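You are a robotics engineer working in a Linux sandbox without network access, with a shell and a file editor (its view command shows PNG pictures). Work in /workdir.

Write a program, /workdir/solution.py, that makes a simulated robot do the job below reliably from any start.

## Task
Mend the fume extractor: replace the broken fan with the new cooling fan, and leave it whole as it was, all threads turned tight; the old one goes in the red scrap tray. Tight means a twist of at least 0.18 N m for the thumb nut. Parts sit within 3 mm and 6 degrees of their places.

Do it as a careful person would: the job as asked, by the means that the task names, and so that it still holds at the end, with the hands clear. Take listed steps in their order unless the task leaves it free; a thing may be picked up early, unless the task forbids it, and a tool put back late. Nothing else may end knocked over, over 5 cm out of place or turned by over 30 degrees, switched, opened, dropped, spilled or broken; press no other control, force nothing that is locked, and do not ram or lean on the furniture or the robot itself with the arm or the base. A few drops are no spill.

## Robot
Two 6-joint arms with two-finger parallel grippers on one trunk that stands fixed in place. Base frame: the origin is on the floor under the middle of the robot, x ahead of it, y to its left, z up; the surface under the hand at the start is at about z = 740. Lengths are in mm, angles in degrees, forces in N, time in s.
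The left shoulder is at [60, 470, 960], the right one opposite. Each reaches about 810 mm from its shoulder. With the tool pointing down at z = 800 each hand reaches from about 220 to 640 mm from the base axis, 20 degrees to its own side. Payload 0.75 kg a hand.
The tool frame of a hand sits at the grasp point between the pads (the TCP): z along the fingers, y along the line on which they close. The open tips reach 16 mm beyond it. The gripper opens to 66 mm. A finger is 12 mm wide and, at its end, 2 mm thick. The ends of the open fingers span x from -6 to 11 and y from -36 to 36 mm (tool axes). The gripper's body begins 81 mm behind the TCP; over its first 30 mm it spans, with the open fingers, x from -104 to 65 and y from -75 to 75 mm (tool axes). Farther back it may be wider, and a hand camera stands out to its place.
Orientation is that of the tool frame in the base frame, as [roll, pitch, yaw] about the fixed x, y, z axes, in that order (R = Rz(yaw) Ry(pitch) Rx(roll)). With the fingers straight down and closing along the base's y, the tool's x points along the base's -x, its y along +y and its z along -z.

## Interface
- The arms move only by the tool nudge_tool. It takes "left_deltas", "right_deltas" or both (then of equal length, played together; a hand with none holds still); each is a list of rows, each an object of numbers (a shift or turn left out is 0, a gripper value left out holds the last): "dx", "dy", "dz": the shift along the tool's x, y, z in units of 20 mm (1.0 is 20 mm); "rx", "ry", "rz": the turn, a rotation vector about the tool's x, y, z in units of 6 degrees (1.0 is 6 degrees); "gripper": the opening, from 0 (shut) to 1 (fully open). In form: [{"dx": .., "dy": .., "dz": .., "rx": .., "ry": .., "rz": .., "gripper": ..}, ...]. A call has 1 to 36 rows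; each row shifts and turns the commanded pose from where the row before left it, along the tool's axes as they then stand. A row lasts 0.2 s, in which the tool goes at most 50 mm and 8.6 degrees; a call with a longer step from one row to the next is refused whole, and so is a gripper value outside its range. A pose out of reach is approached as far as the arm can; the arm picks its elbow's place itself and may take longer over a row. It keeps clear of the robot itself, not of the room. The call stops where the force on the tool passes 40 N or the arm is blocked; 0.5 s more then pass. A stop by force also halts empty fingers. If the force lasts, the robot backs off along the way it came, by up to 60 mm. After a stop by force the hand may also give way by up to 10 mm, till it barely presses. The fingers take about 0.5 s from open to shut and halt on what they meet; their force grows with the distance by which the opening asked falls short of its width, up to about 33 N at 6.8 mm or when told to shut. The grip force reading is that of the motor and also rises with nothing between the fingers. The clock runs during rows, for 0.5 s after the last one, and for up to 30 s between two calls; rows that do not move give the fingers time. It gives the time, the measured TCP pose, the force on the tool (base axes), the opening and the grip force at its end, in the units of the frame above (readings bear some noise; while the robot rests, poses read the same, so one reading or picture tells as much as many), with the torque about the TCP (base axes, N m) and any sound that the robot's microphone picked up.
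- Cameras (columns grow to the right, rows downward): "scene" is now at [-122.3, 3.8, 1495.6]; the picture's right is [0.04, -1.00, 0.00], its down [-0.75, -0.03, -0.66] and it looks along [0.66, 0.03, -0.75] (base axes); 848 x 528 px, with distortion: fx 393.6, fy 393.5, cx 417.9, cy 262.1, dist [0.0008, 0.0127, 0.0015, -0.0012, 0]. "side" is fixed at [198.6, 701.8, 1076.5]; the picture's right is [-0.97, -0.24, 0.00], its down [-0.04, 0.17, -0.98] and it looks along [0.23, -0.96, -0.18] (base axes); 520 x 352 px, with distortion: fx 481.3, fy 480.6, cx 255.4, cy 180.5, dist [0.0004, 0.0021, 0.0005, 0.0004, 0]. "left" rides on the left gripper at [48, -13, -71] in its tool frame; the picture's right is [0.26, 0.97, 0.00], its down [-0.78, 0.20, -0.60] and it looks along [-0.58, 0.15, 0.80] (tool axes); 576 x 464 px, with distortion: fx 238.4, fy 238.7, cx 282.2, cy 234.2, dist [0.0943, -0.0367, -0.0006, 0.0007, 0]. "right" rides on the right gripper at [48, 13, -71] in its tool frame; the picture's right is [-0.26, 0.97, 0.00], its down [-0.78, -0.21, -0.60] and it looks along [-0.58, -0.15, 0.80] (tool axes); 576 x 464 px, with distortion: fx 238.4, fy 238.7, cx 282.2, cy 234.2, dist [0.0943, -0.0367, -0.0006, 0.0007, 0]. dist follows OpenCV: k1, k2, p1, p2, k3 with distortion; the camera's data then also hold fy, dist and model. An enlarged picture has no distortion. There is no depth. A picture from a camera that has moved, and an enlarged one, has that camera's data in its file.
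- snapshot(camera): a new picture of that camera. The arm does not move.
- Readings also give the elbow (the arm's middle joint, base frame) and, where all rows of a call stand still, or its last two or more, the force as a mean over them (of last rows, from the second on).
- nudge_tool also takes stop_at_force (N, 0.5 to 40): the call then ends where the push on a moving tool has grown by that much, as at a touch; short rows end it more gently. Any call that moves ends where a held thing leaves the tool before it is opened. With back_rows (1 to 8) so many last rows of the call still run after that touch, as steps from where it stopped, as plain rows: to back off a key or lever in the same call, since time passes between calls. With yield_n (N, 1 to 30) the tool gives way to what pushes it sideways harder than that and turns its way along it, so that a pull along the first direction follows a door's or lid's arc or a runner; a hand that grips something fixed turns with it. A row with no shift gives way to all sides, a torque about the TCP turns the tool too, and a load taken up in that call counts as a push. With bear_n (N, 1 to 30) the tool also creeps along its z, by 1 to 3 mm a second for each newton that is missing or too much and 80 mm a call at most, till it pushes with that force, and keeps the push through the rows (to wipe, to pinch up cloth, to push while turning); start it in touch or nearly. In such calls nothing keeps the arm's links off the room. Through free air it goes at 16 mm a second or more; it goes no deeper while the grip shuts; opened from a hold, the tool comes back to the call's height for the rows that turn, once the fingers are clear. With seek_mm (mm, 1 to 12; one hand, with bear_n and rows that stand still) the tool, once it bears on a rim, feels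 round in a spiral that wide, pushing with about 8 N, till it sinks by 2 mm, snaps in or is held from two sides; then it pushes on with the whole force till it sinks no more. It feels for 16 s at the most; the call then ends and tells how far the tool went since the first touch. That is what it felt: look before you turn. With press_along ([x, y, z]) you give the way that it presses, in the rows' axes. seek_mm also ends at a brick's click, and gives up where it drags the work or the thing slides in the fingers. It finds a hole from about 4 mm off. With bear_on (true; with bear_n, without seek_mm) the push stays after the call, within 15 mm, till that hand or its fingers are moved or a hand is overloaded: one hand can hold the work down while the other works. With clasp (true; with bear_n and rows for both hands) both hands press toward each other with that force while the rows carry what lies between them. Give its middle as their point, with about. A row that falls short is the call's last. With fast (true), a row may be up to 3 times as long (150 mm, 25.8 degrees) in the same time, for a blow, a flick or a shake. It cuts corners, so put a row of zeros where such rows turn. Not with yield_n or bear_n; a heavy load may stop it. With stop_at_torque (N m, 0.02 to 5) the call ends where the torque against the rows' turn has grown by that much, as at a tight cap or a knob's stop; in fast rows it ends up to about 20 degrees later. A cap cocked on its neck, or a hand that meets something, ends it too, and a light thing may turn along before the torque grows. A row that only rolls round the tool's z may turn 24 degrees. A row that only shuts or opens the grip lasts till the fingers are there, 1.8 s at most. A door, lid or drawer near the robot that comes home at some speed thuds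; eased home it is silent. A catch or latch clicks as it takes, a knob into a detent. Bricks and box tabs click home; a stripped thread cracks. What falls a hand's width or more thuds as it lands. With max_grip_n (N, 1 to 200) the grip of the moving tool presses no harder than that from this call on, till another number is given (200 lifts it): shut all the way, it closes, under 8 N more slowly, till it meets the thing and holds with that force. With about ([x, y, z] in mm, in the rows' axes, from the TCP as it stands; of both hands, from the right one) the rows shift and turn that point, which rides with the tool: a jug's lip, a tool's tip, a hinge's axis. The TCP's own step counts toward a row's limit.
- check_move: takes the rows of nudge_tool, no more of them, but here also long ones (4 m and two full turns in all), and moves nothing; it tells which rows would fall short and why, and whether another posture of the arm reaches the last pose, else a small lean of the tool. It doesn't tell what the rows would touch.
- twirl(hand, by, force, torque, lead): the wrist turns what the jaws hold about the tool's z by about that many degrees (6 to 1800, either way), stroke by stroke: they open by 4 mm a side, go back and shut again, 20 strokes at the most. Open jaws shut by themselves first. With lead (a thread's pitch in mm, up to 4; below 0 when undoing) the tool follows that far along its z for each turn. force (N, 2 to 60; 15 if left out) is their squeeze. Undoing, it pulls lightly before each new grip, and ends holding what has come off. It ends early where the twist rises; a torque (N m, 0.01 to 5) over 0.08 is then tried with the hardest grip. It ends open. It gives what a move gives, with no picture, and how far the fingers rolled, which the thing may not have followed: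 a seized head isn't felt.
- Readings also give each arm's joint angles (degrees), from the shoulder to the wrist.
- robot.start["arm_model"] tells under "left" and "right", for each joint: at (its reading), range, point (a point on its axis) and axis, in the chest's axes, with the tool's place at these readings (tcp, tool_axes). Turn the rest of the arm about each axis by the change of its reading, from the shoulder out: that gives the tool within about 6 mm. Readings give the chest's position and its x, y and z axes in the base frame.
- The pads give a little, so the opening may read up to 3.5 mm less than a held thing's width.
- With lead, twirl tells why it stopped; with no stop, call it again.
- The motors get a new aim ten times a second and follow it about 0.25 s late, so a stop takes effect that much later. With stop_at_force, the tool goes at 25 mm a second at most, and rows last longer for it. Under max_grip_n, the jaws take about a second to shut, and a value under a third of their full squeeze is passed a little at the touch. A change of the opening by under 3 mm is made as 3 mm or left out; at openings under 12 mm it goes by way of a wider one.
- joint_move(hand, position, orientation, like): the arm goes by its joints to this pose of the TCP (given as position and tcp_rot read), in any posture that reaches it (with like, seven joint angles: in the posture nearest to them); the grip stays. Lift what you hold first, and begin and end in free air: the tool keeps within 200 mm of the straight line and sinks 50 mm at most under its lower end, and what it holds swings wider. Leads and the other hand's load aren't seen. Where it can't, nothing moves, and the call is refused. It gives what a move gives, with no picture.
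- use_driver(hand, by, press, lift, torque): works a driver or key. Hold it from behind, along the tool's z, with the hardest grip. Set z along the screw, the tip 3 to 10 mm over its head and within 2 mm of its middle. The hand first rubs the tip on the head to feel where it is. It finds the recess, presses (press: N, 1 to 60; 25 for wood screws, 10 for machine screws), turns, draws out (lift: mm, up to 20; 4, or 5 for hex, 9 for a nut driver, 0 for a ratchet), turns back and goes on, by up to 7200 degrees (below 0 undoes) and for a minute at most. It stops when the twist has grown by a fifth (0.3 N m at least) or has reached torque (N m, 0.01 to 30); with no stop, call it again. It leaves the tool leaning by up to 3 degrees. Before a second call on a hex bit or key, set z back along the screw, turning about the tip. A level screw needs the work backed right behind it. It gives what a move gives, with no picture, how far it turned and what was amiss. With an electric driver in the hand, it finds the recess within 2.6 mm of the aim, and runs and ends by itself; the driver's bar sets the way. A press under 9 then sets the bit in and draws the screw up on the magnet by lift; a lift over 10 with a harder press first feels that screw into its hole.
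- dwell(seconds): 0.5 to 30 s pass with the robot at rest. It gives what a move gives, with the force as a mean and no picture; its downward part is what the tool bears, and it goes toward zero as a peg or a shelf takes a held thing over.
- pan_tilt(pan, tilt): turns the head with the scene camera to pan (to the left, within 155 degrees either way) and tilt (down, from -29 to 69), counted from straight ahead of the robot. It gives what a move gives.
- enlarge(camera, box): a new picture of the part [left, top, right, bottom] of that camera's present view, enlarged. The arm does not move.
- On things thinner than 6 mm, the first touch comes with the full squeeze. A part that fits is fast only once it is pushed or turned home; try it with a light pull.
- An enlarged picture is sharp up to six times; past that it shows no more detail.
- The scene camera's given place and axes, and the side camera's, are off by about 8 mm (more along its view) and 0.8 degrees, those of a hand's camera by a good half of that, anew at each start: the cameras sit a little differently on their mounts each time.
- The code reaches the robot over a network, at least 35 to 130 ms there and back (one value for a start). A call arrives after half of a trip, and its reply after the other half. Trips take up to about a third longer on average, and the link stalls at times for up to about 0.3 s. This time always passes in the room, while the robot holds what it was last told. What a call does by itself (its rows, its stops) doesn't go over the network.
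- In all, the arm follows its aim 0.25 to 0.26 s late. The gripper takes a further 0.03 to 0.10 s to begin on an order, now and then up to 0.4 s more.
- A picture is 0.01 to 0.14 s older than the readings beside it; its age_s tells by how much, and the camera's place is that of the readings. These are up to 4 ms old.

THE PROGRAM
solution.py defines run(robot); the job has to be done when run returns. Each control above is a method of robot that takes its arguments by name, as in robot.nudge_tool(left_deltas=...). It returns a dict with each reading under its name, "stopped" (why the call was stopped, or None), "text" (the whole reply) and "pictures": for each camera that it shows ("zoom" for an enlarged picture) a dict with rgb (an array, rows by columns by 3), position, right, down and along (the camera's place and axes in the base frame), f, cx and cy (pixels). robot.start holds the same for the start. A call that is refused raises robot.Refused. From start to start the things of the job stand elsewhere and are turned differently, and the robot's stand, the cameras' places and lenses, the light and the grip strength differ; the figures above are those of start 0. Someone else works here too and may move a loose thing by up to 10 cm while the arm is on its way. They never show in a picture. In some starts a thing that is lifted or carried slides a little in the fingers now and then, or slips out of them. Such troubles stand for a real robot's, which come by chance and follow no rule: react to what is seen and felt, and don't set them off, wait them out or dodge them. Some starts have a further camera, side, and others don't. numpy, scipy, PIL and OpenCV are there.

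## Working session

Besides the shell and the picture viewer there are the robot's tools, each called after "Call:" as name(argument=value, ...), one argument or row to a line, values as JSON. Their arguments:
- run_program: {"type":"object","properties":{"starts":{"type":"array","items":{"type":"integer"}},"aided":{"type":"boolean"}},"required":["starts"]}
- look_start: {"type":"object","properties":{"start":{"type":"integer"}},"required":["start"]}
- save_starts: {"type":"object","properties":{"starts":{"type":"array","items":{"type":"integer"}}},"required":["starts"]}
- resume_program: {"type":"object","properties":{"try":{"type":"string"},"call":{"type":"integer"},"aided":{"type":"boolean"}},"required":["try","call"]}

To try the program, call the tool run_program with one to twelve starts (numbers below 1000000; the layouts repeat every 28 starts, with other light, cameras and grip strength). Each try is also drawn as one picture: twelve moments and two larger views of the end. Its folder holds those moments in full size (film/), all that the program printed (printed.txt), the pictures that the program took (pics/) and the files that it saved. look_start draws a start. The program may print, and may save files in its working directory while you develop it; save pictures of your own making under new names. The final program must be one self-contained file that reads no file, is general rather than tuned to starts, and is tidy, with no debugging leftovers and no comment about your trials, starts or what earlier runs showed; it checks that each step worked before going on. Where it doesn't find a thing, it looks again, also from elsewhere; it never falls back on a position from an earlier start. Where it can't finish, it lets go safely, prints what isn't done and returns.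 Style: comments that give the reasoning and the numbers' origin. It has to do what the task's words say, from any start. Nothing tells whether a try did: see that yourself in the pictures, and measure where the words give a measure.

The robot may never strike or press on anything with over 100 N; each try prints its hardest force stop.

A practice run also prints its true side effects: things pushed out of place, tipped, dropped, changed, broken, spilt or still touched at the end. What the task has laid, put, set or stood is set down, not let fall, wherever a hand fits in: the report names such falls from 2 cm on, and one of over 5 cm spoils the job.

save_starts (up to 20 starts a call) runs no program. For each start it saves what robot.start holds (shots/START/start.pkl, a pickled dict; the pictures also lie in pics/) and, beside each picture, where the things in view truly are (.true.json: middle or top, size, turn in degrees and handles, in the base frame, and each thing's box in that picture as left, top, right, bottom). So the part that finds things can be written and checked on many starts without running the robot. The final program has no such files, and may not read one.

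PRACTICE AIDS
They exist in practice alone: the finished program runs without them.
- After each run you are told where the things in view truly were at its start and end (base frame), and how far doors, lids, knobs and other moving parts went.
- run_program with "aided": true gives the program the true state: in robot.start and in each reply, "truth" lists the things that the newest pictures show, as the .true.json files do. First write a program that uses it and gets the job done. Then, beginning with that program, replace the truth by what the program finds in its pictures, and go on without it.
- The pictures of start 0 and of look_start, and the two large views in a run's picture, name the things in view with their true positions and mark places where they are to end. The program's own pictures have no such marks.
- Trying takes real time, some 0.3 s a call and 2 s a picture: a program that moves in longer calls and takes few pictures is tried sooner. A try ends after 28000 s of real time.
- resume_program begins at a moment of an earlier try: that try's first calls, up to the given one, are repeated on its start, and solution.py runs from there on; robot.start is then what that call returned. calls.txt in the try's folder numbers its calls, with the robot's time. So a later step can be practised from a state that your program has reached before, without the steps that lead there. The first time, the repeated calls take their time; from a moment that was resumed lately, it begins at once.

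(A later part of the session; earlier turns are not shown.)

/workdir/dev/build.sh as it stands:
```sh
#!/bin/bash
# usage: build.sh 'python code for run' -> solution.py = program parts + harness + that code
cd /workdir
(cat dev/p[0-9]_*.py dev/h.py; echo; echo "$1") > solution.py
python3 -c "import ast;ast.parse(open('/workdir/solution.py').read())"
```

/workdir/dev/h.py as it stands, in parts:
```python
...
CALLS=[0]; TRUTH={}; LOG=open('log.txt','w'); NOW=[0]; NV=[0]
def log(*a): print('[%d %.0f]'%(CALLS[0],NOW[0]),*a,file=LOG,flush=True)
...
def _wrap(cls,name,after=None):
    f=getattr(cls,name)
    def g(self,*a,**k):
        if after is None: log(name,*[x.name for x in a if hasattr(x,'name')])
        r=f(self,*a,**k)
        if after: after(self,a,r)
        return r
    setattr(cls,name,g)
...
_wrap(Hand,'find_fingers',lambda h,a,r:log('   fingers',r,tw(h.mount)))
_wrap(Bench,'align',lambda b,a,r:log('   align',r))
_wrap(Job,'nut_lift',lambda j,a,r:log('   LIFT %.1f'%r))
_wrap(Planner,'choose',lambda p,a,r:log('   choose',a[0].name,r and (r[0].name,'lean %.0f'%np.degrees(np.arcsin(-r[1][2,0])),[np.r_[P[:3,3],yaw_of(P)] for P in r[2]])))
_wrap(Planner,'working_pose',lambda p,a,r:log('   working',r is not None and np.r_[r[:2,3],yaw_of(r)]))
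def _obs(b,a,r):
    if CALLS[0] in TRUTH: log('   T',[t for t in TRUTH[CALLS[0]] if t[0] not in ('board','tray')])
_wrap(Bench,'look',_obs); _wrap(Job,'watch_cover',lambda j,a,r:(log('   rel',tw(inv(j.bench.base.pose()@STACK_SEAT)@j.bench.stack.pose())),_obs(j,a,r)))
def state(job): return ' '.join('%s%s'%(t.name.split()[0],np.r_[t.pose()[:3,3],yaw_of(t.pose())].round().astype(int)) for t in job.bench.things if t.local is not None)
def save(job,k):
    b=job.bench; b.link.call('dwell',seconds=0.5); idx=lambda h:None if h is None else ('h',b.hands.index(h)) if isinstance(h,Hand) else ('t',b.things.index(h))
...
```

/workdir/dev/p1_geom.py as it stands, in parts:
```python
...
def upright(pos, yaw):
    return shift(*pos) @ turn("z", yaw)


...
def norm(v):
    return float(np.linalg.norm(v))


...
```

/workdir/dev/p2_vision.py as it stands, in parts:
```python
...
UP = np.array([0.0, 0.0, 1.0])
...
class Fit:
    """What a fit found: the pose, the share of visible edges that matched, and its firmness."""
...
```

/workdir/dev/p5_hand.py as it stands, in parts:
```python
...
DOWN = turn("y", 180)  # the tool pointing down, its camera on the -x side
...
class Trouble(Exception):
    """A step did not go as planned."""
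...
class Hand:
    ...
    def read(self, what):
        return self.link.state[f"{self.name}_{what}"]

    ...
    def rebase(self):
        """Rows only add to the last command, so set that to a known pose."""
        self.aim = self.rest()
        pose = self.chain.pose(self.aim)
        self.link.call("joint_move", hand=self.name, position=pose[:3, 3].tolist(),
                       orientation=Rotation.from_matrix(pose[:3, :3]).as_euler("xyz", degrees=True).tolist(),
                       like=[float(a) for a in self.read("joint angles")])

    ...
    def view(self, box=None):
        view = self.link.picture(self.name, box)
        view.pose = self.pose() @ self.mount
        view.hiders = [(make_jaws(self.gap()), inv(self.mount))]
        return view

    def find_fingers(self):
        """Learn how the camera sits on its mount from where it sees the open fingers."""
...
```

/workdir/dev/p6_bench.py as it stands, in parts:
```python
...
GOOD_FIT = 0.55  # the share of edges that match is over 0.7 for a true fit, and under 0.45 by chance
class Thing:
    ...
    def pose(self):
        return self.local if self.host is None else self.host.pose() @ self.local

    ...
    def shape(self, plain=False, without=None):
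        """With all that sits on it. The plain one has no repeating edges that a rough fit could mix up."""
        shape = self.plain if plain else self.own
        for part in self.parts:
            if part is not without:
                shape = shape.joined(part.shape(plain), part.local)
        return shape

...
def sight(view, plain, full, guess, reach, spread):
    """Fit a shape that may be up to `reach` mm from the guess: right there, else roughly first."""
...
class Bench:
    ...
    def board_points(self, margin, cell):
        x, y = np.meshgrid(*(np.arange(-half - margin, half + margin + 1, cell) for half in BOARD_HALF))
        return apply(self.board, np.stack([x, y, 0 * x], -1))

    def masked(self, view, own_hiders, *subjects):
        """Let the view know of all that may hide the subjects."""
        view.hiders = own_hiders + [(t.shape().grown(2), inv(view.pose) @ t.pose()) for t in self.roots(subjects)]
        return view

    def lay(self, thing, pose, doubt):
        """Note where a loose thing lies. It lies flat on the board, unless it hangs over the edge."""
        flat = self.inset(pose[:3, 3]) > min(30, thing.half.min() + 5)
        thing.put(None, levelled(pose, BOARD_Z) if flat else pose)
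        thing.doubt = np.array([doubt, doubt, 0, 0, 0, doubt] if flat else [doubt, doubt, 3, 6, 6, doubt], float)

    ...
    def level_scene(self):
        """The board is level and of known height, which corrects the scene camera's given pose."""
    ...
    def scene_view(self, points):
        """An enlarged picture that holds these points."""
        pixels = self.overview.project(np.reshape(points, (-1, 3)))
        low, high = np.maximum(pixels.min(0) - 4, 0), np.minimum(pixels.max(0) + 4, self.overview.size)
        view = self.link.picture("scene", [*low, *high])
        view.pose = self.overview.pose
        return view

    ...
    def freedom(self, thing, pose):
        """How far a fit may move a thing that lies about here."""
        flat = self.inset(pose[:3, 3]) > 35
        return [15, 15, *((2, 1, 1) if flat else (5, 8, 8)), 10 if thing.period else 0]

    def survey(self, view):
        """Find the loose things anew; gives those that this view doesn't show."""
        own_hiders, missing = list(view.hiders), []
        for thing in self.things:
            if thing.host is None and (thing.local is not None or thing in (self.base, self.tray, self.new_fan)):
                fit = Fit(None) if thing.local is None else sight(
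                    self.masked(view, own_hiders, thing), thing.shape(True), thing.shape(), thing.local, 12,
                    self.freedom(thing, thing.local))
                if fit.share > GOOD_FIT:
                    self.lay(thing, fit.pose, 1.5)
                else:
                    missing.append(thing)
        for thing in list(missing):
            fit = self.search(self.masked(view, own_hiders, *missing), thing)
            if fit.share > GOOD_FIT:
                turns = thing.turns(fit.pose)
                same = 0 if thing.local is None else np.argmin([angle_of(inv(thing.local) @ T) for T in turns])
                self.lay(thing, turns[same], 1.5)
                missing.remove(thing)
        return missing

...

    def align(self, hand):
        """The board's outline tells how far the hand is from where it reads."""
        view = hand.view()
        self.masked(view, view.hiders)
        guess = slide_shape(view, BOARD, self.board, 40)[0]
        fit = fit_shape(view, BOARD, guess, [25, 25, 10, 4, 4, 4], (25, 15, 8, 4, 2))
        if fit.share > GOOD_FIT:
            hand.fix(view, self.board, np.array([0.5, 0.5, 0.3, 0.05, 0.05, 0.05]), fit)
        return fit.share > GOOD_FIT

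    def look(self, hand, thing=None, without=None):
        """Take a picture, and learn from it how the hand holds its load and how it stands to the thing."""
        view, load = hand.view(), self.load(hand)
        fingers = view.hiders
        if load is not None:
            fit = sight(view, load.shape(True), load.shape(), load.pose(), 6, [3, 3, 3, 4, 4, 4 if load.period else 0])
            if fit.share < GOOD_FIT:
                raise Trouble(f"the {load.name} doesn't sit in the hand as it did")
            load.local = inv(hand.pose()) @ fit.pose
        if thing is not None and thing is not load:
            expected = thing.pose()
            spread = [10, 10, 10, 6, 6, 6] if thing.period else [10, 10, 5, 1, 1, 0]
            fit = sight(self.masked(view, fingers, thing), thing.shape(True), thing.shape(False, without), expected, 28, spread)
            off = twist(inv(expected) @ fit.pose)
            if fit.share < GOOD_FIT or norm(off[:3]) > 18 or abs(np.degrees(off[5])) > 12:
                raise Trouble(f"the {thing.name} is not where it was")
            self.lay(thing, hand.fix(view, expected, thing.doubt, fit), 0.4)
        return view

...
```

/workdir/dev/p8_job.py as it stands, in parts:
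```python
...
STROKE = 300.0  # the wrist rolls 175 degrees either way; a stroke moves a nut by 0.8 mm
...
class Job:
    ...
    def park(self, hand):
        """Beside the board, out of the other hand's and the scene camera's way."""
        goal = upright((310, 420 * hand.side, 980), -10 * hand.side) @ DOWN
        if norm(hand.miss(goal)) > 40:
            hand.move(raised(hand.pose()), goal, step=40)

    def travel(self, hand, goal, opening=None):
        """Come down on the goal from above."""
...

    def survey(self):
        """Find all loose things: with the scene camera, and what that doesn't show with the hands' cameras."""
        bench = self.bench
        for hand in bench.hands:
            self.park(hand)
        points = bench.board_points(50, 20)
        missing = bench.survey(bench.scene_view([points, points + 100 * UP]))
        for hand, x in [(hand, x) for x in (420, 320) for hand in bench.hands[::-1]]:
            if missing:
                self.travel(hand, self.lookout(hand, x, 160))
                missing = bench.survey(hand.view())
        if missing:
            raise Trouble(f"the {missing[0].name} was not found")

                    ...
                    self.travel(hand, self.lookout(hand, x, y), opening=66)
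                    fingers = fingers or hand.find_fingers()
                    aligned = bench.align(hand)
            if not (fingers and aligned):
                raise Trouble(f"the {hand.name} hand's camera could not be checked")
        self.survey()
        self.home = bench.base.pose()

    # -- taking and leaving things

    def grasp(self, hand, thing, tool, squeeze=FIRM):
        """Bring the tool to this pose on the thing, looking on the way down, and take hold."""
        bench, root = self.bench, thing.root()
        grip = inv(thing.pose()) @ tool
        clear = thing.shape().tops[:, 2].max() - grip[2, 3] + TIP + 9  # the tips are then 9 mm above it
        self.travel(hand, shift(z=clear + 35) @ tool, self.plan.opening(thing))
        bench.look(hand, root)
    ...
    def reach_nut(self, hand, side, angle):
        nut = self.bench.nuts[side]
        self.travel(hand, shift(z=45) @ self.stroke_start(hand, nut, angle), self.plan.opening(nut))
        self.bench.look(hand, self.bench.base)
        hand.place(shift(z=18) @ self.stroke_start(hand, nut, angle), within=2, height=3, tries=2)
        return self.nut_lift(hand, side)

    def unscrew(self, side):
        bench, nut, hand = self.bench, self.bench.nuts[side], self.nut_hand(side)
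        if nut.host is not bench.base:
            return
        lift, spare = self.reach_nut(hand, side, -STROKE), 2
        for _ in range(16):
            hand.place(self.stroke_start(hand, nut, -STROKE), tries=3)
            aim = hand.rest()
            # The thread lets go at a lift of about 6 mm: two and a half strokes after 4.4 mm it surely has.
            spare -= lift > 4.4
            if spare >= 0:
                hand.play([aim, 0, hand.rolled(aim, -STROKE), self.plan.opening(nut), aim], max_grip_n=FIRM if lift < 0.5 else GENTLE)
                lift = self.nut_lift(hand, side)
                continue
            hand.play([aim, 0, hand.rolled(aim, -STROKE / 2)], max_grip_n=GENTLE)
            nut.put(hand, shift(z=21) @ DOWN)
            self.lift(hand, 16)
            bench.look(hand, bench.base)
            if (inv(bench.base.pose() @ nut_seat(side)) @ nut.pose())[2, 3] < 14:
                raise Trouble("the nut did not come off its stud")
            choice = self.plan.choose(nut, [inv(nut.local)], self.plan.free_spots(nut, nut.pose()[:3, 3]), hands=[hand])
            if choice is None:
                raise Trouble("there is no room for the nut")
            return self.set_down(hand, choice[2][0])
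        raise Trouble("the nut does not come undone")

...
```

```bash
cd /workdir; python3 - <<'E'
import re
def sub(f,a,b,n=1):
    s=open(f).read(); assert s.count(a)>=1,(f,a); s=s.replace(a,b) if n==0 else s.replace(a,b,n); open(f,'w').write(s)
f='dev/p6_bench.py'
s=open(f).read()
a=s.index('    def align(self, hand):'); b=s.index('    def look(self, hand')
s=s[:a]+s[b:]
open(f,'w').write(s)
sub(f,'def look(self, hand, thing=None, without=None):','def look(self, hand, thing=None, without=None, within=18.0):')
sub(f,'thing.shape(False, without), expected, 28, spread)','thing.shape(False, without), expected, within + 10, spread)')
sub(f,'norm(off[:3]) > 18 or','norm(off[:3]) > within or')
sub(f,'''    def survey(self, view):
        """Find the loose things anew; gives those that this view doesn't show."""
        own_hiders, missing = list(view.hiders), []
        for thing in self.things:
            if thing.host is None and (thing.local is not None or thing in (self.base, self.tray, self.new_fan)):
                fit = Fit(None) if thing.local is None else sight(
                    self.masked(view, own_hiders, thing), thing.shape(True), thing.shape(), thing.local, 12,
                    self.freedom(thing, thing.local))
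                if fit.share > GOOD_FIT:
                    self.lay(thing, fit.pose, 1.5)
                else:
                    missing.append(thing)
''','''    def loose(self):
        return [t for t in self.things if t.host is None and (t.local is not None or t in (self.base, self.tray, self.new_fan))]

    def survey(self, view, things):
        """Find these loose things anew; gives those that this view doesn't show."""
        own_hiders, missing = list(view.hiders), []
        for thing in things:
            fit = Fit(None) if thing.local is None else sight(
                self.masked(view, own_hiders, thing), thing.shape(True), thing.shape(), thing.local, 12,
                self.freedom(thing, thing.local))
            if fit.share > GOOD_FIT:
                self.lay(thing, fit.pose, 1.5)
            else:
                missing.append(thing)
''')
f='dev/p8_job.py'
s=open(f).read()
a=s.index('    def survey(self):'); b=s.index('    # -- taking and leaving things')
s=s[:a]+'''    def survey(self, *things):
        """Find the loose things: with the scene camera, and what that doesn't show with the hands' cameras."""
        bench = self.bench
        for hand in bench.hands:
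            self.park(hand)
        points = bench.board_points(50, 20)
        missing = bench.survey(bench.scene_view([points, points + 100 * UP]), things or bench.loose())
        for hand, x in [(hand, x) for x in (420, 320) for hand in bench.hands[::-1]]:
            if missing:
                self.travel(hand, self.lookout(hand, x, 160, bench.board))
                missing = bench.survey(hand.view(), missing)
        if missing:
            raise Trouble(f"the {missing[0].name} was not found")

    def lookout(self, hand, x, y, target):
        """A pose high over the hand's side of the board, the camera looking toward the target."""
        way = target[:2, 3] - (x, y * hand.side)
        return upright((x, y * hand.side, 930), np.degrees(np.arctan2(way[1], way[0]))) @ DOWN

    def get_ready(self):
        bench = self.bench
        for hand in bench.hands:
            hand.rebase()
            self.park(hand)
        bench.level_scene()
        self.survey(bench.base)
        for hand in bench.hands:
            x, y = bench.base.pose()[:2, 3]
            self.travel(hand, self.lookout(hand, min(x, 430), y * hand.side + 140, bench.base.pose()), opening=66)
            if not hand.find_fingers():
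                raise Trouble(f"the {hand.name} hand's camera does not show its fingers")
            bench.look(hand, bench.base, within=45)  # the readings may be off by 6 degrees at 250 mm, and by 15 mm
        self.survey()
        self.home = bench.base.pose()

'''+s[b:]
open(f,'w').write(s)
sub(f,'lift, spare = self.reach_nut(hand, side, -STROKE), 2','lift, spare = self.reach_nut(hand, side, -STROKE), 4')
sub(f,'two and a half strokes after 4.4 mm','four and a half strokes after 4.4 mm')
f='dev/h.py'
sub(f,"_wrap(Bench,'align',lambda b,a,r:log('   align',r))\n","")
sub(f,"""    if CALLS[0] in TRUTH: log('   T',[t for t in TRUTH[CALLS[0]] if t[0] not in ('board','tray')])""",
"""    if CALLS[0] in TRUTH:
        new=[t for t in TRUTH[CALLS[0]] if t[0] not in ('board',) and t not in SEEN.get(t[0],[])]
        for n in set(t[0] for t in new): SEEN[n]=[t for t in TRUTH[CALLS[0]] if t[0]==n]
        if new: log('   T',' '.join('%s%s/%g/%g'%(t[0],str(t[1]).replace(' ',''),t[2],t[3]) for t in new))""")
sub(f,"def _obs(b,a,r):","SEEN={}\ndef _obs(b,a,r):")
E
cat > dev/lg.sh <<'E'
#!/bin/bash
# usage: lg.sh run from_regex [n]  -> compact log
grep -v "fit search\|^  File\|^    \|err left\|err right" /workdir/runs/$1/log.txt | sed -n "/${2:-STEP 0}/,\$p" | sed -E 's/ +/ /g; s/\[ /[/g; s/ \]/]/g' | cut -c1-${4:-190} | head -${3:-80}
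E
chmod +x dev/lg.sh; dev/build.sh 'def run(robot): run_steps(robot)'
```

```text
(no output)
```

Call:
run_program(
  starts=[20,7,12],
  aided=true,
)

```text
start 20: the program ran to its end; ended at 519 s after 283 calls; force stops 0; side effects: none; picture: runs/028_start20/film.png
truly, at the start (base frame, mm): fume extractor base middle [405.0, 4.0, 797.0], turned -105.0 degrees; cooling fan middle [332.0, -156.0, 758.0], turned 112.0 degrees; fan shroud middle [405.0, 4.0, 800.0], turned -105.0 degrees; carbon filter middle [405.0, 4.0, 818.0], turned -105.0 degrees; intake grille middle [405.0, 4.0, 830.0], turned -105.0 degrees; thumb nut middle [421.0, 67.0, 842.0], turned -105.0 degrees; thumb nut middle [389.0, -59.0, 842.0], turned -105.0 degrees; red scrap tray top [393.0, -320.0, 752.0], turned 175.0 degrees; grey parts board middle [439.0, -53.0, 744.0], turned -88.0 degrees; red scrap tray middle [393.0, -320.0, 763.0], turned 175.0 degrees; fume extractor leaflet middle [715.0, -40.0, 873.0], turned -90.0 degrees
truly, at the end (base frame, mm): fume extractor base middle [402.0, 6.0, 797.0], turned -103.0 degrees; cooling fan middle [408.0, 31.0, 798.0], turned -103.0 degrees; cooling fan middle [396.0, -19.0, 798.0], turned 167.0 degrees; fan shroud middle [402.0, 6.0, 800.0], turned -103.0 degrees; carbon filter middle [402.0, 6.0, 818.0], turned -103.0 degrees; intake grille middle [402.0, 6.0, 830.0], turned -103.0 degrees; thumb nut middle [417.0, 69.0, 842.0], turned -19.0 degrees; thumb nut middle [556.0, -85.0, 755.0], turned -29.0 degrees; broken fan middle [394.0, -320.0, 762.0], turned -155.0 degrees; red scrap tray top [393.0, -320.0, 752.0], turned 175.0 degrees; grey parts board middle [439.0, -53.0, 744.0], turned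 -88.0 degrees; red scrap tray middle [393.0, -320.0, 763.0], turned 175.0 degrees; fume extractor leaflet middle [715.0, -40.0, 873.0], turned -90.0 degrees; orange cloth middle [654.0, 427.0, 766.0], its own corners [[540.0, 469.0, 741.0], [680.0, 443.0, 741.0], [796.0, 349.0, 741.0], [598.0, 468.0, 800.0]], 19% lying open
ck1@18(26s) ck2@19(28s) ck3@65(133s) ck4@119(248s) ck5@137(281s) ck6@140(288s) ck7@160(316s) ck8@192(351s) ck9@214(388s) ck10@276(503s) FAILED 10 screw on the second nut 283 Trouble('the thumb nut is not where it was')
extractor[397  14 748  77] scrap[ 388 -313  748   -6] cover[397  13 789  76] new[391 -11 788  77] broken[ 390 -313  753   24] sound[403  38 788  77] thumb[ 475 -133  748   32] thumb[412  77 835  77]

start 7: the program ran to its end; ended at 93 s after 56 calls; force stops 0; side effects: none; picture: runs/028_start7/film.png
truly, at the start (base frame, mm): fume extractor base middle [460.0, 27.0, 797.0], turned -72.0 degrees; cooling fan middle [352.0, -190.0, 758.0], turned 49.0 degrees; fan shroud middle [460.0, 27.0, 800.0], turned -72.0 degrees; carbon filter middle [460.0, 27.0, 818.0], turned -72.0 degrees; intake grille middle [460.0, 27.0, 830.0], turned -72.0 degrees; thumb nut middle [440.0, 89.0, 842.0], turned -72.0 degrees; thumb nut middle [480.0, -35.0, 842.0], turned -72.0 degrees; red scrap tray top [506.0, -279.0, 752.0], turned -87.0 degrees; grey parts board middle [433.0, -37.0, 744.0], turned -87.0 degrees; red scrap tray middle [506.0, -279.0, 763.0], turned -87.0 degrees; fume extractor leaflet middle [715.0, -40.0, 873.0], turned -90.0 degrees
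truly, at the end (base frame, mm): fume extractor base middle [348.0, -17.0, 797.0], turned -72.0 degrees; cooling fan middle [352.0, -190.0, 758.0], turned 49.0 degrees; fan shroud middle [348.0, -17.0, 800.0], turned -72.0 degrees; carbon filter middle [348.0, -17.0, 818.0], turned -72.0 degrees; intake grille middle [348.0, -17.0, 830.0], turned -72.0 degrees; thumb nut middle [328.0, 45.0, 842.0], turned -72.0 degrees; thumb nut middle [368.0, -79.0, 842.0], turned -72.0 degrees; red scrap tray top [506.0, -279.0, 752.0], turned -87.0 degrees; grey parts board middle [433.0, -37.0, 744.0], turned -87.0 degrees; red scrap tray middle [506.0, -279.0, 763.0], turned -87.0 degrees; fume extractor leaflet middle [715.0, -40.0, 873.0], turned -90.0 degrees; orange cloth middle [654.0, 427.0, 766.0], its own corners [[540.0, 469.0, 741.0], [680.0, 443.0, 741.0], [796.0, 349.0, 741.0], [598.0, 468.0, 800.0]], 19% lying open
ck1@18(26s) FAILED 1 bring the extractor within reach 56 Trouble('the extractor did not slide to its place')
extractor[351 -26 748 108] scrap[ 508 -286  748   93] cover[351 -26 788 108] new[ 355 -199  748   49] thumb[371 -88 835 108] thumb[331  36 835 108]

start 12: the program ran to its end; ended at 704 s after 441 calls; force stops 0; side effects: fx nut is still touched; picture: runs/028_start12/film.png
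truly, at the start (base frame, mm): fume extractor base middle [451.0, 63.0, 797.0], turned -97.0 degrees; cooling fan middle [489.0, -198.0, 758.0], turned 47.0 degrees; fan shroud middle [451.0, 63.0, 800.0], turned -97.0 degrees; carbon filter middle [451.0, 63.0, 818.0], turned -97.0 degrees; intake grille middle [451.0, 63.0, 830.0], turned -97.0 degrees; thumb nut middle [459.0, 127.0, 842.0], turned -97.0 degrees; thumb nut middle [443.0, -2.0, 842.0], turned -97.0 degrees; red scrap tray top [505.0, -300.0, 752.0], turned -89.0 degrees; red scrap tray middle [505.0, -300.0, 763.0], turned -89.0 degrees; grey parts board middle [440.0, -56.0, 744.0], turned -89.0 degrees; fume extractor leaflet middle [715.0, -40.0, 873.0], turned -90.0 degrees; orange cloth middle [654.0, 427.0, 766.0], its own corners [[540.0, 469.0, 741.0], [680.0, 443.0, 741.0], [796.0, 349.0, 741.0], [598.0, 468.0, 800.0]], 19% lying open
truly, at the end (base frame, mm): fume extractor base middle [366.0, 33.0, 797.0], turned -86.0 degrees; cooling fan middle [365.0, 59.0, 798.0], turned -86.0 degrees; cooling fan middle [368.0, 8.0, 798.0], turned 94.0 degrees; fan shroud middle [366.0, 34.0, 800.0], turned -87.0 degrees; carbon filter middle [366.0, 33.0, 818.0], turned -86.0 degrees; intake grille middle [366.0, 33.0, 830.0], turned -86.0 degrees; thumb nut middle [362.0, 98.0, 842.0], turned -58.0 degrees; thumb nut middle [344.0, -170.0, 755.0], turned 31.0 degrees; broken fan middle [509.0, -300.0, 762.0], turned -164.0 degrees; red scrap tray top [506.0, -300.0, 752.0], turned -89.0 degrees; grey parts board middle [440.0, -56.0, 744.0], turned -89.0 degrees; red scrap tray middle [506.0, -300.0, 763.0], turned -89.0 degrees; fume extractor leaflet middle [715.0, -40.0, 873.0], turned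 -90.0 degrees
ck1@18(27s) ck2@44(70s) ck3@90(187s) ck4@146(317s) ck5@164(350s) ck6@167(354s) ck7@186(382s) ck8@303(493s) ck9@328(532s) FAILED 9 screw on the first nut 441 Trouble('the extractor is not where it was')
extractor[340  22 748  86] scrap[ 497 -293  748   92] cover[340  22 788 -93] new[338  -3 788  86] broken[ 500 -293  753   17] sound[342  48 788  86] thumb[ 333 -163  748   91] thumb[343  87 834  86]
```

```bash
cd /workdir; dev/lg.sh 028_start20 "STEP 7" 190 150
```

```text
[160 316] STEP 7 fit the new fan
[160 316] choose new fan ('right', 'lean 8', [array([326.1, -148.2, 748. , 22.5]), array([391.5, -12. , 788. , 75.7])])
[160 316] grasp right new fan
[161 319] r 10 [62] [332.1 -148.9 901.5] F [-3.2 -4. 0.4] Tz 0.0 gap 61.6 
[162 321] r 6 [330.3 -149.9 825.6] F [-1.4 -1. 1.1] Tz -0.02 gap 61.6 
[163 321] fit look new fan 0.90 174 [0.5 -1.3 0.2 0.3 0.3 -0.8]
[164 323] r 6 [332.4 -149.6 791.6] F [0.8 -0.4 2.5] Tz -0.04 gap 61.6 
[165 323] fit look new fan 0.87 180 [-0.3 -0.1 -0.2 -0. -0. 0.]
[166 324] r 5 [331.8 -148.9 770.2] F [0. 1.9 1.9] Tz 0.01 gap 61.6 
[167 326] r 2 [0] [331.5 -149. 770.6] F [-2. -2.8 0.3] Tz 0.03 gap 48.8 
[167 326] lift right
[168 328] r 6 [331.7 -147.8 785.4] F [0.6 -0.3 -4.9] Tz 0.03 gap 48.8 
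[169 328] fit look new fan 0.77 158 [-0.1 0.5 0.8 0.1 0.2 -0.2]
[169 328] T fan[332,-154,773]/112/0
[170 332] r 15 [395.9 -18. 899.] F [-5.6 -7. -1.1] Tz -0.02 gap 48.8 
[171 333] r 3 [396.3 -16.9 878.1] F [-0.7 0.9 2.2] Tz -0.03 gap 48.8 
[172 333] fit look new fan 0.75 152 [0. -0. -0. -0. -0. 0.]
[172 333] fit look extractor 1.00 44 [1.3 0.9 0.1 0.1 -0.1 0.3]
[172 333] T fan[398,-24,866]/166/0
[173 335] r 6 [394.8 -16.4 839.2] F [1.3 1.3 1.7] Tz 0.0 gap 48.8 
[174 335] fit look new fan 0.80 162 [0. 0. 0. 0. -0.1 0.]
[174 335] fit look extractor 0.94 115 [-0. -0.1 -0.4 -0.1 -0.1 -0.]
[174 335] T fan[396,-23,828]/166/0
[175 336] r 3 [395.3 -15.8 822.5] F [0.9 1.1 2.5] Tz 0.02 gap 48.8 
[176 336] fit look new fan 0.77 157 [0. -0. -0. -0.1 -0. 0.]
[176 336] fit look extractor 0.88 142 [-0.1 -0. 0.2 0. -0.1 0.]
[176 336] T fan[397,-23,811]/166/0
[176 336] land right
[177 338] r 3 [395.3 -13.2 817.3] F [-4.5 -6.9 0.4] Tz 0.0 gap 48.8 
[178 339] r 2 [395.9 -12.7 817.5] F [1.5 2.2 -1.3] Tz -0.02 gap 48.8 
[179 340] r 2 [395.9 -12.7 817.5] F [2.9 2.8 -0.8] Tz -0.01 gap 48.8 
[180 340] r 2 [395.4 -14.2 817.5] F [-3.8 -2.9 -1.9] Tz -0.06 gap 48.8 
[181 340] fit look new fan 0.78 157 [0. -0. -0. -0. -0. 0.]
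[181 340] fit look extractor 0.85 148 [0.2 -0. 0. -0.1 0. 0.]
[181 340] T fan[397,-21,806]/166/1
[182 342] r 2 [396.7 -12.6 818.] F [3.7 4.3 -1.7] Tz 0.04 gap 48.8 
[183 343] r 2 [395.7 -12.6 818.1] F [1.7 2.2 -1.6] Tz -0.02 gap 48.8 
[184 344] r 2 [395.7 -12.6 818.1] F [2.6 4.5 -0.9] Tz 0.01 gap 48.8 
[185 345] r 2 [395.6 -12.7 818.1] F [2.7 5. -1.] Tz -0.04 gap 48.8 
[186 345] fit look new fan 0.76 153 [-0. 0. -0. -0. 0. -0.]
[186 345] fit look extractor 0.86 147 [0.3 0.1 0.1 0. 0. -0.1]
[186 345] T fan[397,-20,806]/166/0
[187 347] r 6 [395.5 -13.3 809.8] F [-5. -6.2 6.5] Tz 0.04 gap 48.8 
[188 347] fit look new fan 0.68 138 [-0. -0. 0. -0. 0.1 0.]
[188 347] fit look extractor 0.83 184 [-0. 0. -0.1 -0.1 -0. -0.]
[188 347] T fan[397,-20,798]/166/0
[188 347] release right new fan extractor
[189 348] r 2 [62] [395.6 -13.2 809.9] F [0.2 0.5 -0.6] Tz -0.01 gap 61.6 
[190 350] r 5 [396.1 -12.8 834.] F [0.4 0.6 -4.] Tz -0.01 gap 61.6 
[191 350] fit look extractor 0.75 247 [-0.1 0.2 -0.2 0.1 0.1 0.1]
[191 350] T nut[369,177,755]/56/0
[191 350] fit measure new fan 0.85 171 [-0.1 -0. 0. -0.1 -0. -0.]
[192 351] DONE extractor[398 13 748 76] scrap[388 -313 748 -6] cover[525 169 748 92] new[392 -12 788 76] broken[390 -313 753 24] sound[404 38 788 76] 
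[192 351] STEP 8 put the cover back
[192 351] choose cover ('left', 'lean -8', [array([524.9, 169.4, 748. , 91.8]), array([397.9, 13. , 788. , 75.9])])
[192 351] grasp left cover
[193 355] r 17 [316.7 -429.1 981.] F [4.9 2.2 -1.4] Tz 0.04 gap 61.6 
[194 360] l 22 [66] [532.1 170.1 900.3] F [-9.7 5.1 -0.8] Tz 0.01 gap 66.0 
[195 362] l 5 [531.8 170.2 855.3] F [0.2 -0.4 2.4] Tz 0.0 gap 66.0 
[196 362] fit look cover 1.00 350 [0.5 -0. 0. -0.2 -0.1 0.]
[197 363] l 6 [530.7 169.3 817.9] F [-2.1 2.3 1.8] Tz 0.0 gap 66.0 
[198 363] fit look cover 0.97 336 [-0.5 -0.2 -0.2 0. 0.1 -0.1]
[199 366] l 10 [530.7 169.1 768.2] F [-0.4 -0.1 2.2] Tz 0.01 gap 66.0 
[200 368] l 2 [0] [530.6 169.4 768.1] F [-2.8 2.5 0.9] Tz -0.01 gap 56.8 
[200 368] lift left
[201 370] l 6 [530.5 168.9 781.7] F [1.8 -1.2 -4.9] Tz 0.04 gap 56.8 
[202 370] fit look cover 0.97 320 [0.3 0.2 0.4 0.2 -0.1 -0.]
[202 370] T shroud[530,162,774]/-88/0 filter[530,162,792]/-88/0 grille[530,162,804]/-88/0
[203 374] l 17 [403.3 11.9 896.] F [-8.6 8.1 -3.4] Tz 0.01 gap 56.8 
[204 375] l 3 [405.5 14.1 874.1] F [1.9 -2.5 1.2] Tz -0.04 gap 56.8 
[205 375] fit watch_cover cover 0.86 109 [-0.4 1.4 1.2 0.4 0.3 0.7]
[205 375] fit watch_cover extractor 0.80 285 [-0.5 0.6 0.5 -0.1 -0.1 0.3]
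[205 375] rel [1.4 1.4 67.1 0.9 0.1 0.2]
[205 375] T shroud[402,6,866]/-104/0 filter[402,6,885]/-104/0 grille[402,6,896]/-104/0
[205 375] land left
[206 376] l 3 [406.1 12.5 869.6] F [1.9 -1.5 1.8] Tz -0.01 gap 56.8 
[207 376] fit watch_cover cover 0.87 104 [-0.6 0.7 0.6 -0.2 -0.1 0.3]
[207 376] fit watch_cover extractor 0.81 278 [-0.5 0.6 0.6 -0.2 -0.1 0.3]
[207 376] rel [-0.1 -0.1 62.6 0. 0.2 0.1]
[207 376] T shroud[403,5,862]/-104/1 filter[403,5,880]/-104/1 grille[403,5,892]/-104/1
[208 378] l 6 [406. 12.9 859.8] F [1.4 -0.6 0.8] Tz -0.02 gap 56.8 
[209 378] fit watch_cover cover 0.91 105 [-0.7 1.2 0.6 -0.2 0. 0.3]
[209 378] fit watch_cover extractor 0.76 239 [-0.5 0.6 0.5 -0.2 -0.1 0.3]
[209 378] rel [0.2 0.4 53. -0. 0.2 -0.2]
[209 378] T shroud[403,5,852]/-104/1 filter[403,5,871]/-104/1 grille[403,5,882]/-104/1
[210 383] l 20 [406.3 12.2 807.8] F [-2.3 3. 3.1] Tz -0.11 gap 56.8 
[210 383] release left cover extractor
[211 384] l 2 [66] [406.2 12.1 807.8] F [2.2 -3.6 -1.5] Tz 0.03 gap 66.0 
[212 387] l 9 [405.7 12. 864.] F [0.6 -0.6 -3.2] Tz 0.03 gap 66.0 
[213 387] fit look extractor 0.94 361 [-0.1 -0.5 -1.1 -0.2 -0.3 -0.4]
[213 387] T shroud[404,4,800]/-104/0 filter[403,4,818]/-104/0 grille[403,4,830]/-104/0 nut[369,176,755]/56/0
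[213 387] fit measure cover 0.93 322 [0. 0.2 -0. 0.3 -0. 0.]
[214 388] DONE extractor[398 13 748 76] scrap[388 -313 748 -6] cover[398 12 789 75] new[392 -12 788 76] broken[390 -313 753 24] sound[404 37 788 76] t
[214 388] STEP 9 screw on the first nut
[214 388] choose thumb nut ('left', 'lean 0', [array([364.6, 183.9, 748. , 1.8]), array([413.9, 75.7, 835. , -44.2])])
[214 388] grasp left thumb nut
[215 391] l 13 [38] [373.5 177.9 902.4] F [5.4 -5.4 -0.8] Tz 0.03 gap 38.0 
[216 393] l 7 [372.8 178.1 823.4] F [1.2 -1.1 2.7] Tz 0.0 gap 38.0 
[217 393] fit look thumb nut 0.94 62 [-0.5 0.6 0.2 -0.2 -0.1 -0.]
[218 395] l 6 [372.2 178.8 787.6] F [1.3 -0.6 2.1] Tz 0.02 gap 38.0 
[219 395] fit look thumb nut 0.95 63 [0.3 0.2 0. -0.3 0.4 -0.]
[220 396] l 2 [370.2 180. 787.9] F [-3. 2.5 -0.8] Tz -0.02 gap 38.0 
[221 398] l 5 [371.8 179.3 769.] F [1.1 -0.6 2.7] Tz 0.01 gap 38.0 
[222 400] l 2 [0] [371.9 179.1 769.2] F [-0.3 -0.5 -0.1] Tz -0.04 gap 24.8 
[222 400] lift left
[223 401] l 6 [372.4 178.5 785.4] F [0.4 0.1 -4.7] Tz -0.04 gap 24.8 
[224 401] fit look thumb nut 1.00 56 [0.9 -0.9 0.5 -0.2 0.2 0.]
[224 401] T nut[370,175,772]/56/0
[225 405] l 14 [419.6 72.9 898.3] F [-7.5 6.7 -1.1] Tz 0.0 gap 24.8 
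[226 406] l 3 [420.4 72.2 880.9] F [1. -1.2 1.9] Tz -0.04 gap 24.8 
[227 406] fit look thumb nut 0.83 48 [-0.4 -0.4 0.6 -1.1 -0.3 0.]
[227 406] fit look extractor 0.96 221 [-0.9 -0.2 -0.8 -0.1 -0.3 0.]
[227 406] T nut[418,70,867]/10/0
[227 406] land left
[228 408] l 4 [421. 70.2 869.9] F [-4.9 5.3 0.5] Tz -0.02 gap 24.8 
[229 408] fit look thumb nut 0.81 47 [0.1 0. -0.1 0. 0.2 0.]
[229 408] fit look extractor 0.97 216 [-0.4 -0.1 0.9 -0. 0.2 -0.]
[229 408] T nut[419,68,856]/10/1
[230 409] l 6 [420.8 69.8 861.] F [2.1 -2.3 10.] Tz -0.03 gap 24.8 
[231 409] fit look thumb nut 0.73 41 [0.2 -0.2 0. -1.4 -0.1 0.]
[231 409] fit look extractor 0.96 206 [0.2 -0.1 -0.3 -0. -0.1 0.3]
[231 409] T fan[409,29,798]/-104/0 shroud[403,4,800]/-104/0 nut[418,68,848]/12/0
[231 409] release left thumb nut extractor
[232 411] l 2 [38] [420.5 70.2 861.9] F [-2.7 3.9 -1.] Tz 0.0 gap 37.6 
[233 412] l 4 [421.1 70.1 882.3] F [1.6 -0.6 -3.2] Tz 0.01 gap 37.6 
[234 418] l 24 [38] [421.5 70.4 908.1] F [0. 0.1 -2.7] Tz -0.01 gap 37.6 
[235 418] fit look extractor 0.99 326 [0.8 0.8 0.4 -0.2 0.1 -0.]
[236 419] l 5 [420. 71.6 878.8] F [0.8 0. 1.5] Tz 0.02 gap 37.6 
[237 419] fit look extractor 0.96 236 [0.1 0.7 -0.2 0.4 0. -0.2]
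[237 419] fit measure thumb nut 1.00 66 [-0.4 -0.1 0.5 0.1 -0.2 -0.]
[237 419] LIFT 6.7
[238 421] l 4 [419.3 71.4 859.3] F [-0.3 1. 2.1] Tz -0.03 gap 37.6 
[239 422] l 2 [418.9 71.3 860.3] F [5.3 -6.7 -1.8] Tz 0.01 gap 37.6 
[240 423] l 2 [419.9 70.6 860.4] F [5.5 -5.4 1.] Tz 0.03 gap 37.6 
[241 427] l 16 [0] [419.9 71.4 859.7] F [-1.6 1.5 -0.2] Tz 0.0 gap 25.2 
[242 431] l 15 [38] [419.7 70.7 860.1] F [3.5 -5.1 0.1] Tz -0.02 gap 38.4 
[243 431] fit look extractor 0.96 221 [0.4 0.5 0. 0.1 -0. 0.5]
[243 431] T base[403,5,797]/-103/0 fan[409,30,798]/-103/0 fan[397,-20,798]/167/0 shroud[403,5,800]/-104/0 filter[403,5,818]/-104/0 grille[403,5,830]/-
[243 431] fit measure thumb nut 0.91 60 [0.3 0.1 -1.2 -0.1 0.1 -0.]
[243 431] LIFT 5.5
[244 432] l 2 [419.3 71.2 859.6] F [5.7 -5.7 -0.8] Tz 0.01 gap 38.4 
[245 433] l 2 [419.5 71.2 859.6] F [2.6 -1.8 -0.9] Tz 0.0 gap 38.4 
[246 434] l 2 [419.5 71.2 859.6] F [1.9 -2.3 -1.] Tz 0.04 gap 38.4 
[247 439] l 16 [0] [419.7 71.5 858.7] F [2.4 -2.5 0.4] Tz 0.03 gap 23.6 
[248 443] l 15 [38] [419.7 71. 858.4] F [5.3 -5.4 -0.8] Tz 0.03 gap 38.4 
[249 443] fit look extractor 0.96 220 [-0. -0.8 -0.1 -0.2 0. 0.3]
[249 443] T fan[396,-20,798]/167/0 filter[402,5,818]/-104/0 grille[402,5,830]/-104/0 nut[417,68,846]/137/0
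[249 443] fit measure thumb nut 0.95 63 [0. 0. -1. -0.1 0.1 0.]
[249 443] LIFT 4.5
[250 444] l 2 [418.7 72.4 859.6] F [-0.2 1.2 0.] Tz 0.0 gap 38.4 
[251 450] l 16 [0] [418.2 72. 859.1] F [-2.7 2.7 0.8] Tz 0.03 gap 24.8 
[252 454] l 15 [38] [418.7 72.6 860.] F [-4.5 5. -1.5] Tz 0.03 gap 37.6 
[253 454] fit look extractor 0.96 215 [0.1 0.4 0.5 -0.1 0. 0.3]
[253 454] T base[402,5,797]/-103/0 fan[408,30,798]/-103/0 fan[396,-19,798]/167/0 shroud[402,5,800]/-103/0 filter[402,5,818]/-103/0 grille[402,5,830]/-
[253 454] fit measure thumb nut 0.92 61 [0. -0.1 -0.8 -0.1 0.1 0.]
[253 454] LIFT 3.7
[254 459] l 16 [0] [418.6 72. 859.5] F [3.7 -4.5 1.5] Tz 0.03 gap 24.8 
[255 463] l 15 [38] [418.8 71.8 859.7] F [-1.6 2.1 -0.8] Tz -0.01 gap 38.0 
[256 463] fit look extractor 0.96 214 [0.2 0.5 -0.2 -0. 0. -0.3]
[256 463] T nut[417,69,844]/-101/0
[256 463] fit measure thumb nut 0.94 62 [-0.1 -0.1 -0.6 -0.1 0.1 -0.]
[256 463] LIFT 3.1
[257 464] l 2 [418.4 72.5 858.6] F [8. -8.6 -1.3] Tz 0.0 gap 38.0 
[258 469] l 16 [0] [417.4 72.4 858.4] F [-1.1 1.3 2.4] Tz 0.02 gap 23.2 
[259 473] l 15 [38] [418.1 72. 858.7] F [3.9 -4.8 -0.8] Tz -0.04 gap 38.4 
[260 473] fit look extractor 0.96 216 [0.1 0.1 -0.2 -0. -0. 0.1]
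[260 473] T base[402,6,797]/-103/0 nut[417,69,844]/-41/0
[260 473] fit measure thumb nut 0.92 61 [0.2 0.1 -1.2 -0. 0. 0.]
[260 473] LIFT 1.9
[261 474] l 2 [418.4 72.5 856.4] F [-0.1 -1.3 1.9] Tz -0.02 gap 38.4 
[262 479] l 16 [0] [417.8 72.4 855.5] F [-0.5 -0.2 0.3] Tz -0.01 gap 24.8 
[263 483] l 15 [38] [417.9 72. 855.6] F [0.1 0.9 -0.8] Tz -0.01 gap 38.0 
[264 483] fit look extractor 0.96 214 [0.2 -0.1 0. -0.1 -0. 0.3]
[264 483] T fan[408,31,798]/-103/0 nut[417,69,843]/18/0
[264 483] fit measure thumb nut 0.85 56 [-0.5 -0.5 -0.2 -0.6 0.8 0.]
[264 483] LIFT 1.7
[265 488] l 16 [0] [417.9 72.4 855.3] F [0.6 -0.2 -0.1] Tz 0.04 gap 24.8 
[266 491] l 15 [38] [417.6 72.6 855.3] F [-1. 0.4 -1.6] Tz 0.0 gap 38.0 
[267 491] fit look extractor 0.96 212 [0. -0.2 -0. -0. 0. 0.3]
[267 491] T filter[402,6,818]/-103/0 grille[402,6,830]/-103/0 nut[417,69,842]/80/0
[267 491] fit measure thumb nut 0.91 60 [0.3 0.2 -1.1 -0.1 0. 0.]
[267 491] LIFT 0.6
[268 494] l 16 [0] [416.5 72.1 855.3] F [-0.9 2.2 0.] Tz -0.13 gap 23.6 ['stopped in row 9 (left hand): the torque grew by the amount asked; the comma
[269 495] tighten left
[270 496] l 2 [0] [416.5 72. 855.3] F [-5.4 6.9 0.] Tz -0.02 gap 23.2 
[271 497] l 2 [416.4 72. 855.4] F [-6. 6.6 0.2] Tz 0.25 gap 23.2 
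[272 498] l 2 [416.2 72. 855.4] F [-6.4 6.3 0.4] Tz 0.33 gap 23.2 
[273 500] l 7 [38] [416.2 70.7 857.2] F [0.2 -0.6 0.4] Tz -0.05 gap 38.0 
[274 500] fit look extractor 0.96 212 [-0.2 -0.4 0. -0.2 0.1 -0.3]
[274 500] T shroud[402,6,800]/-103/0 nut[417,69,842]/-19/0
```

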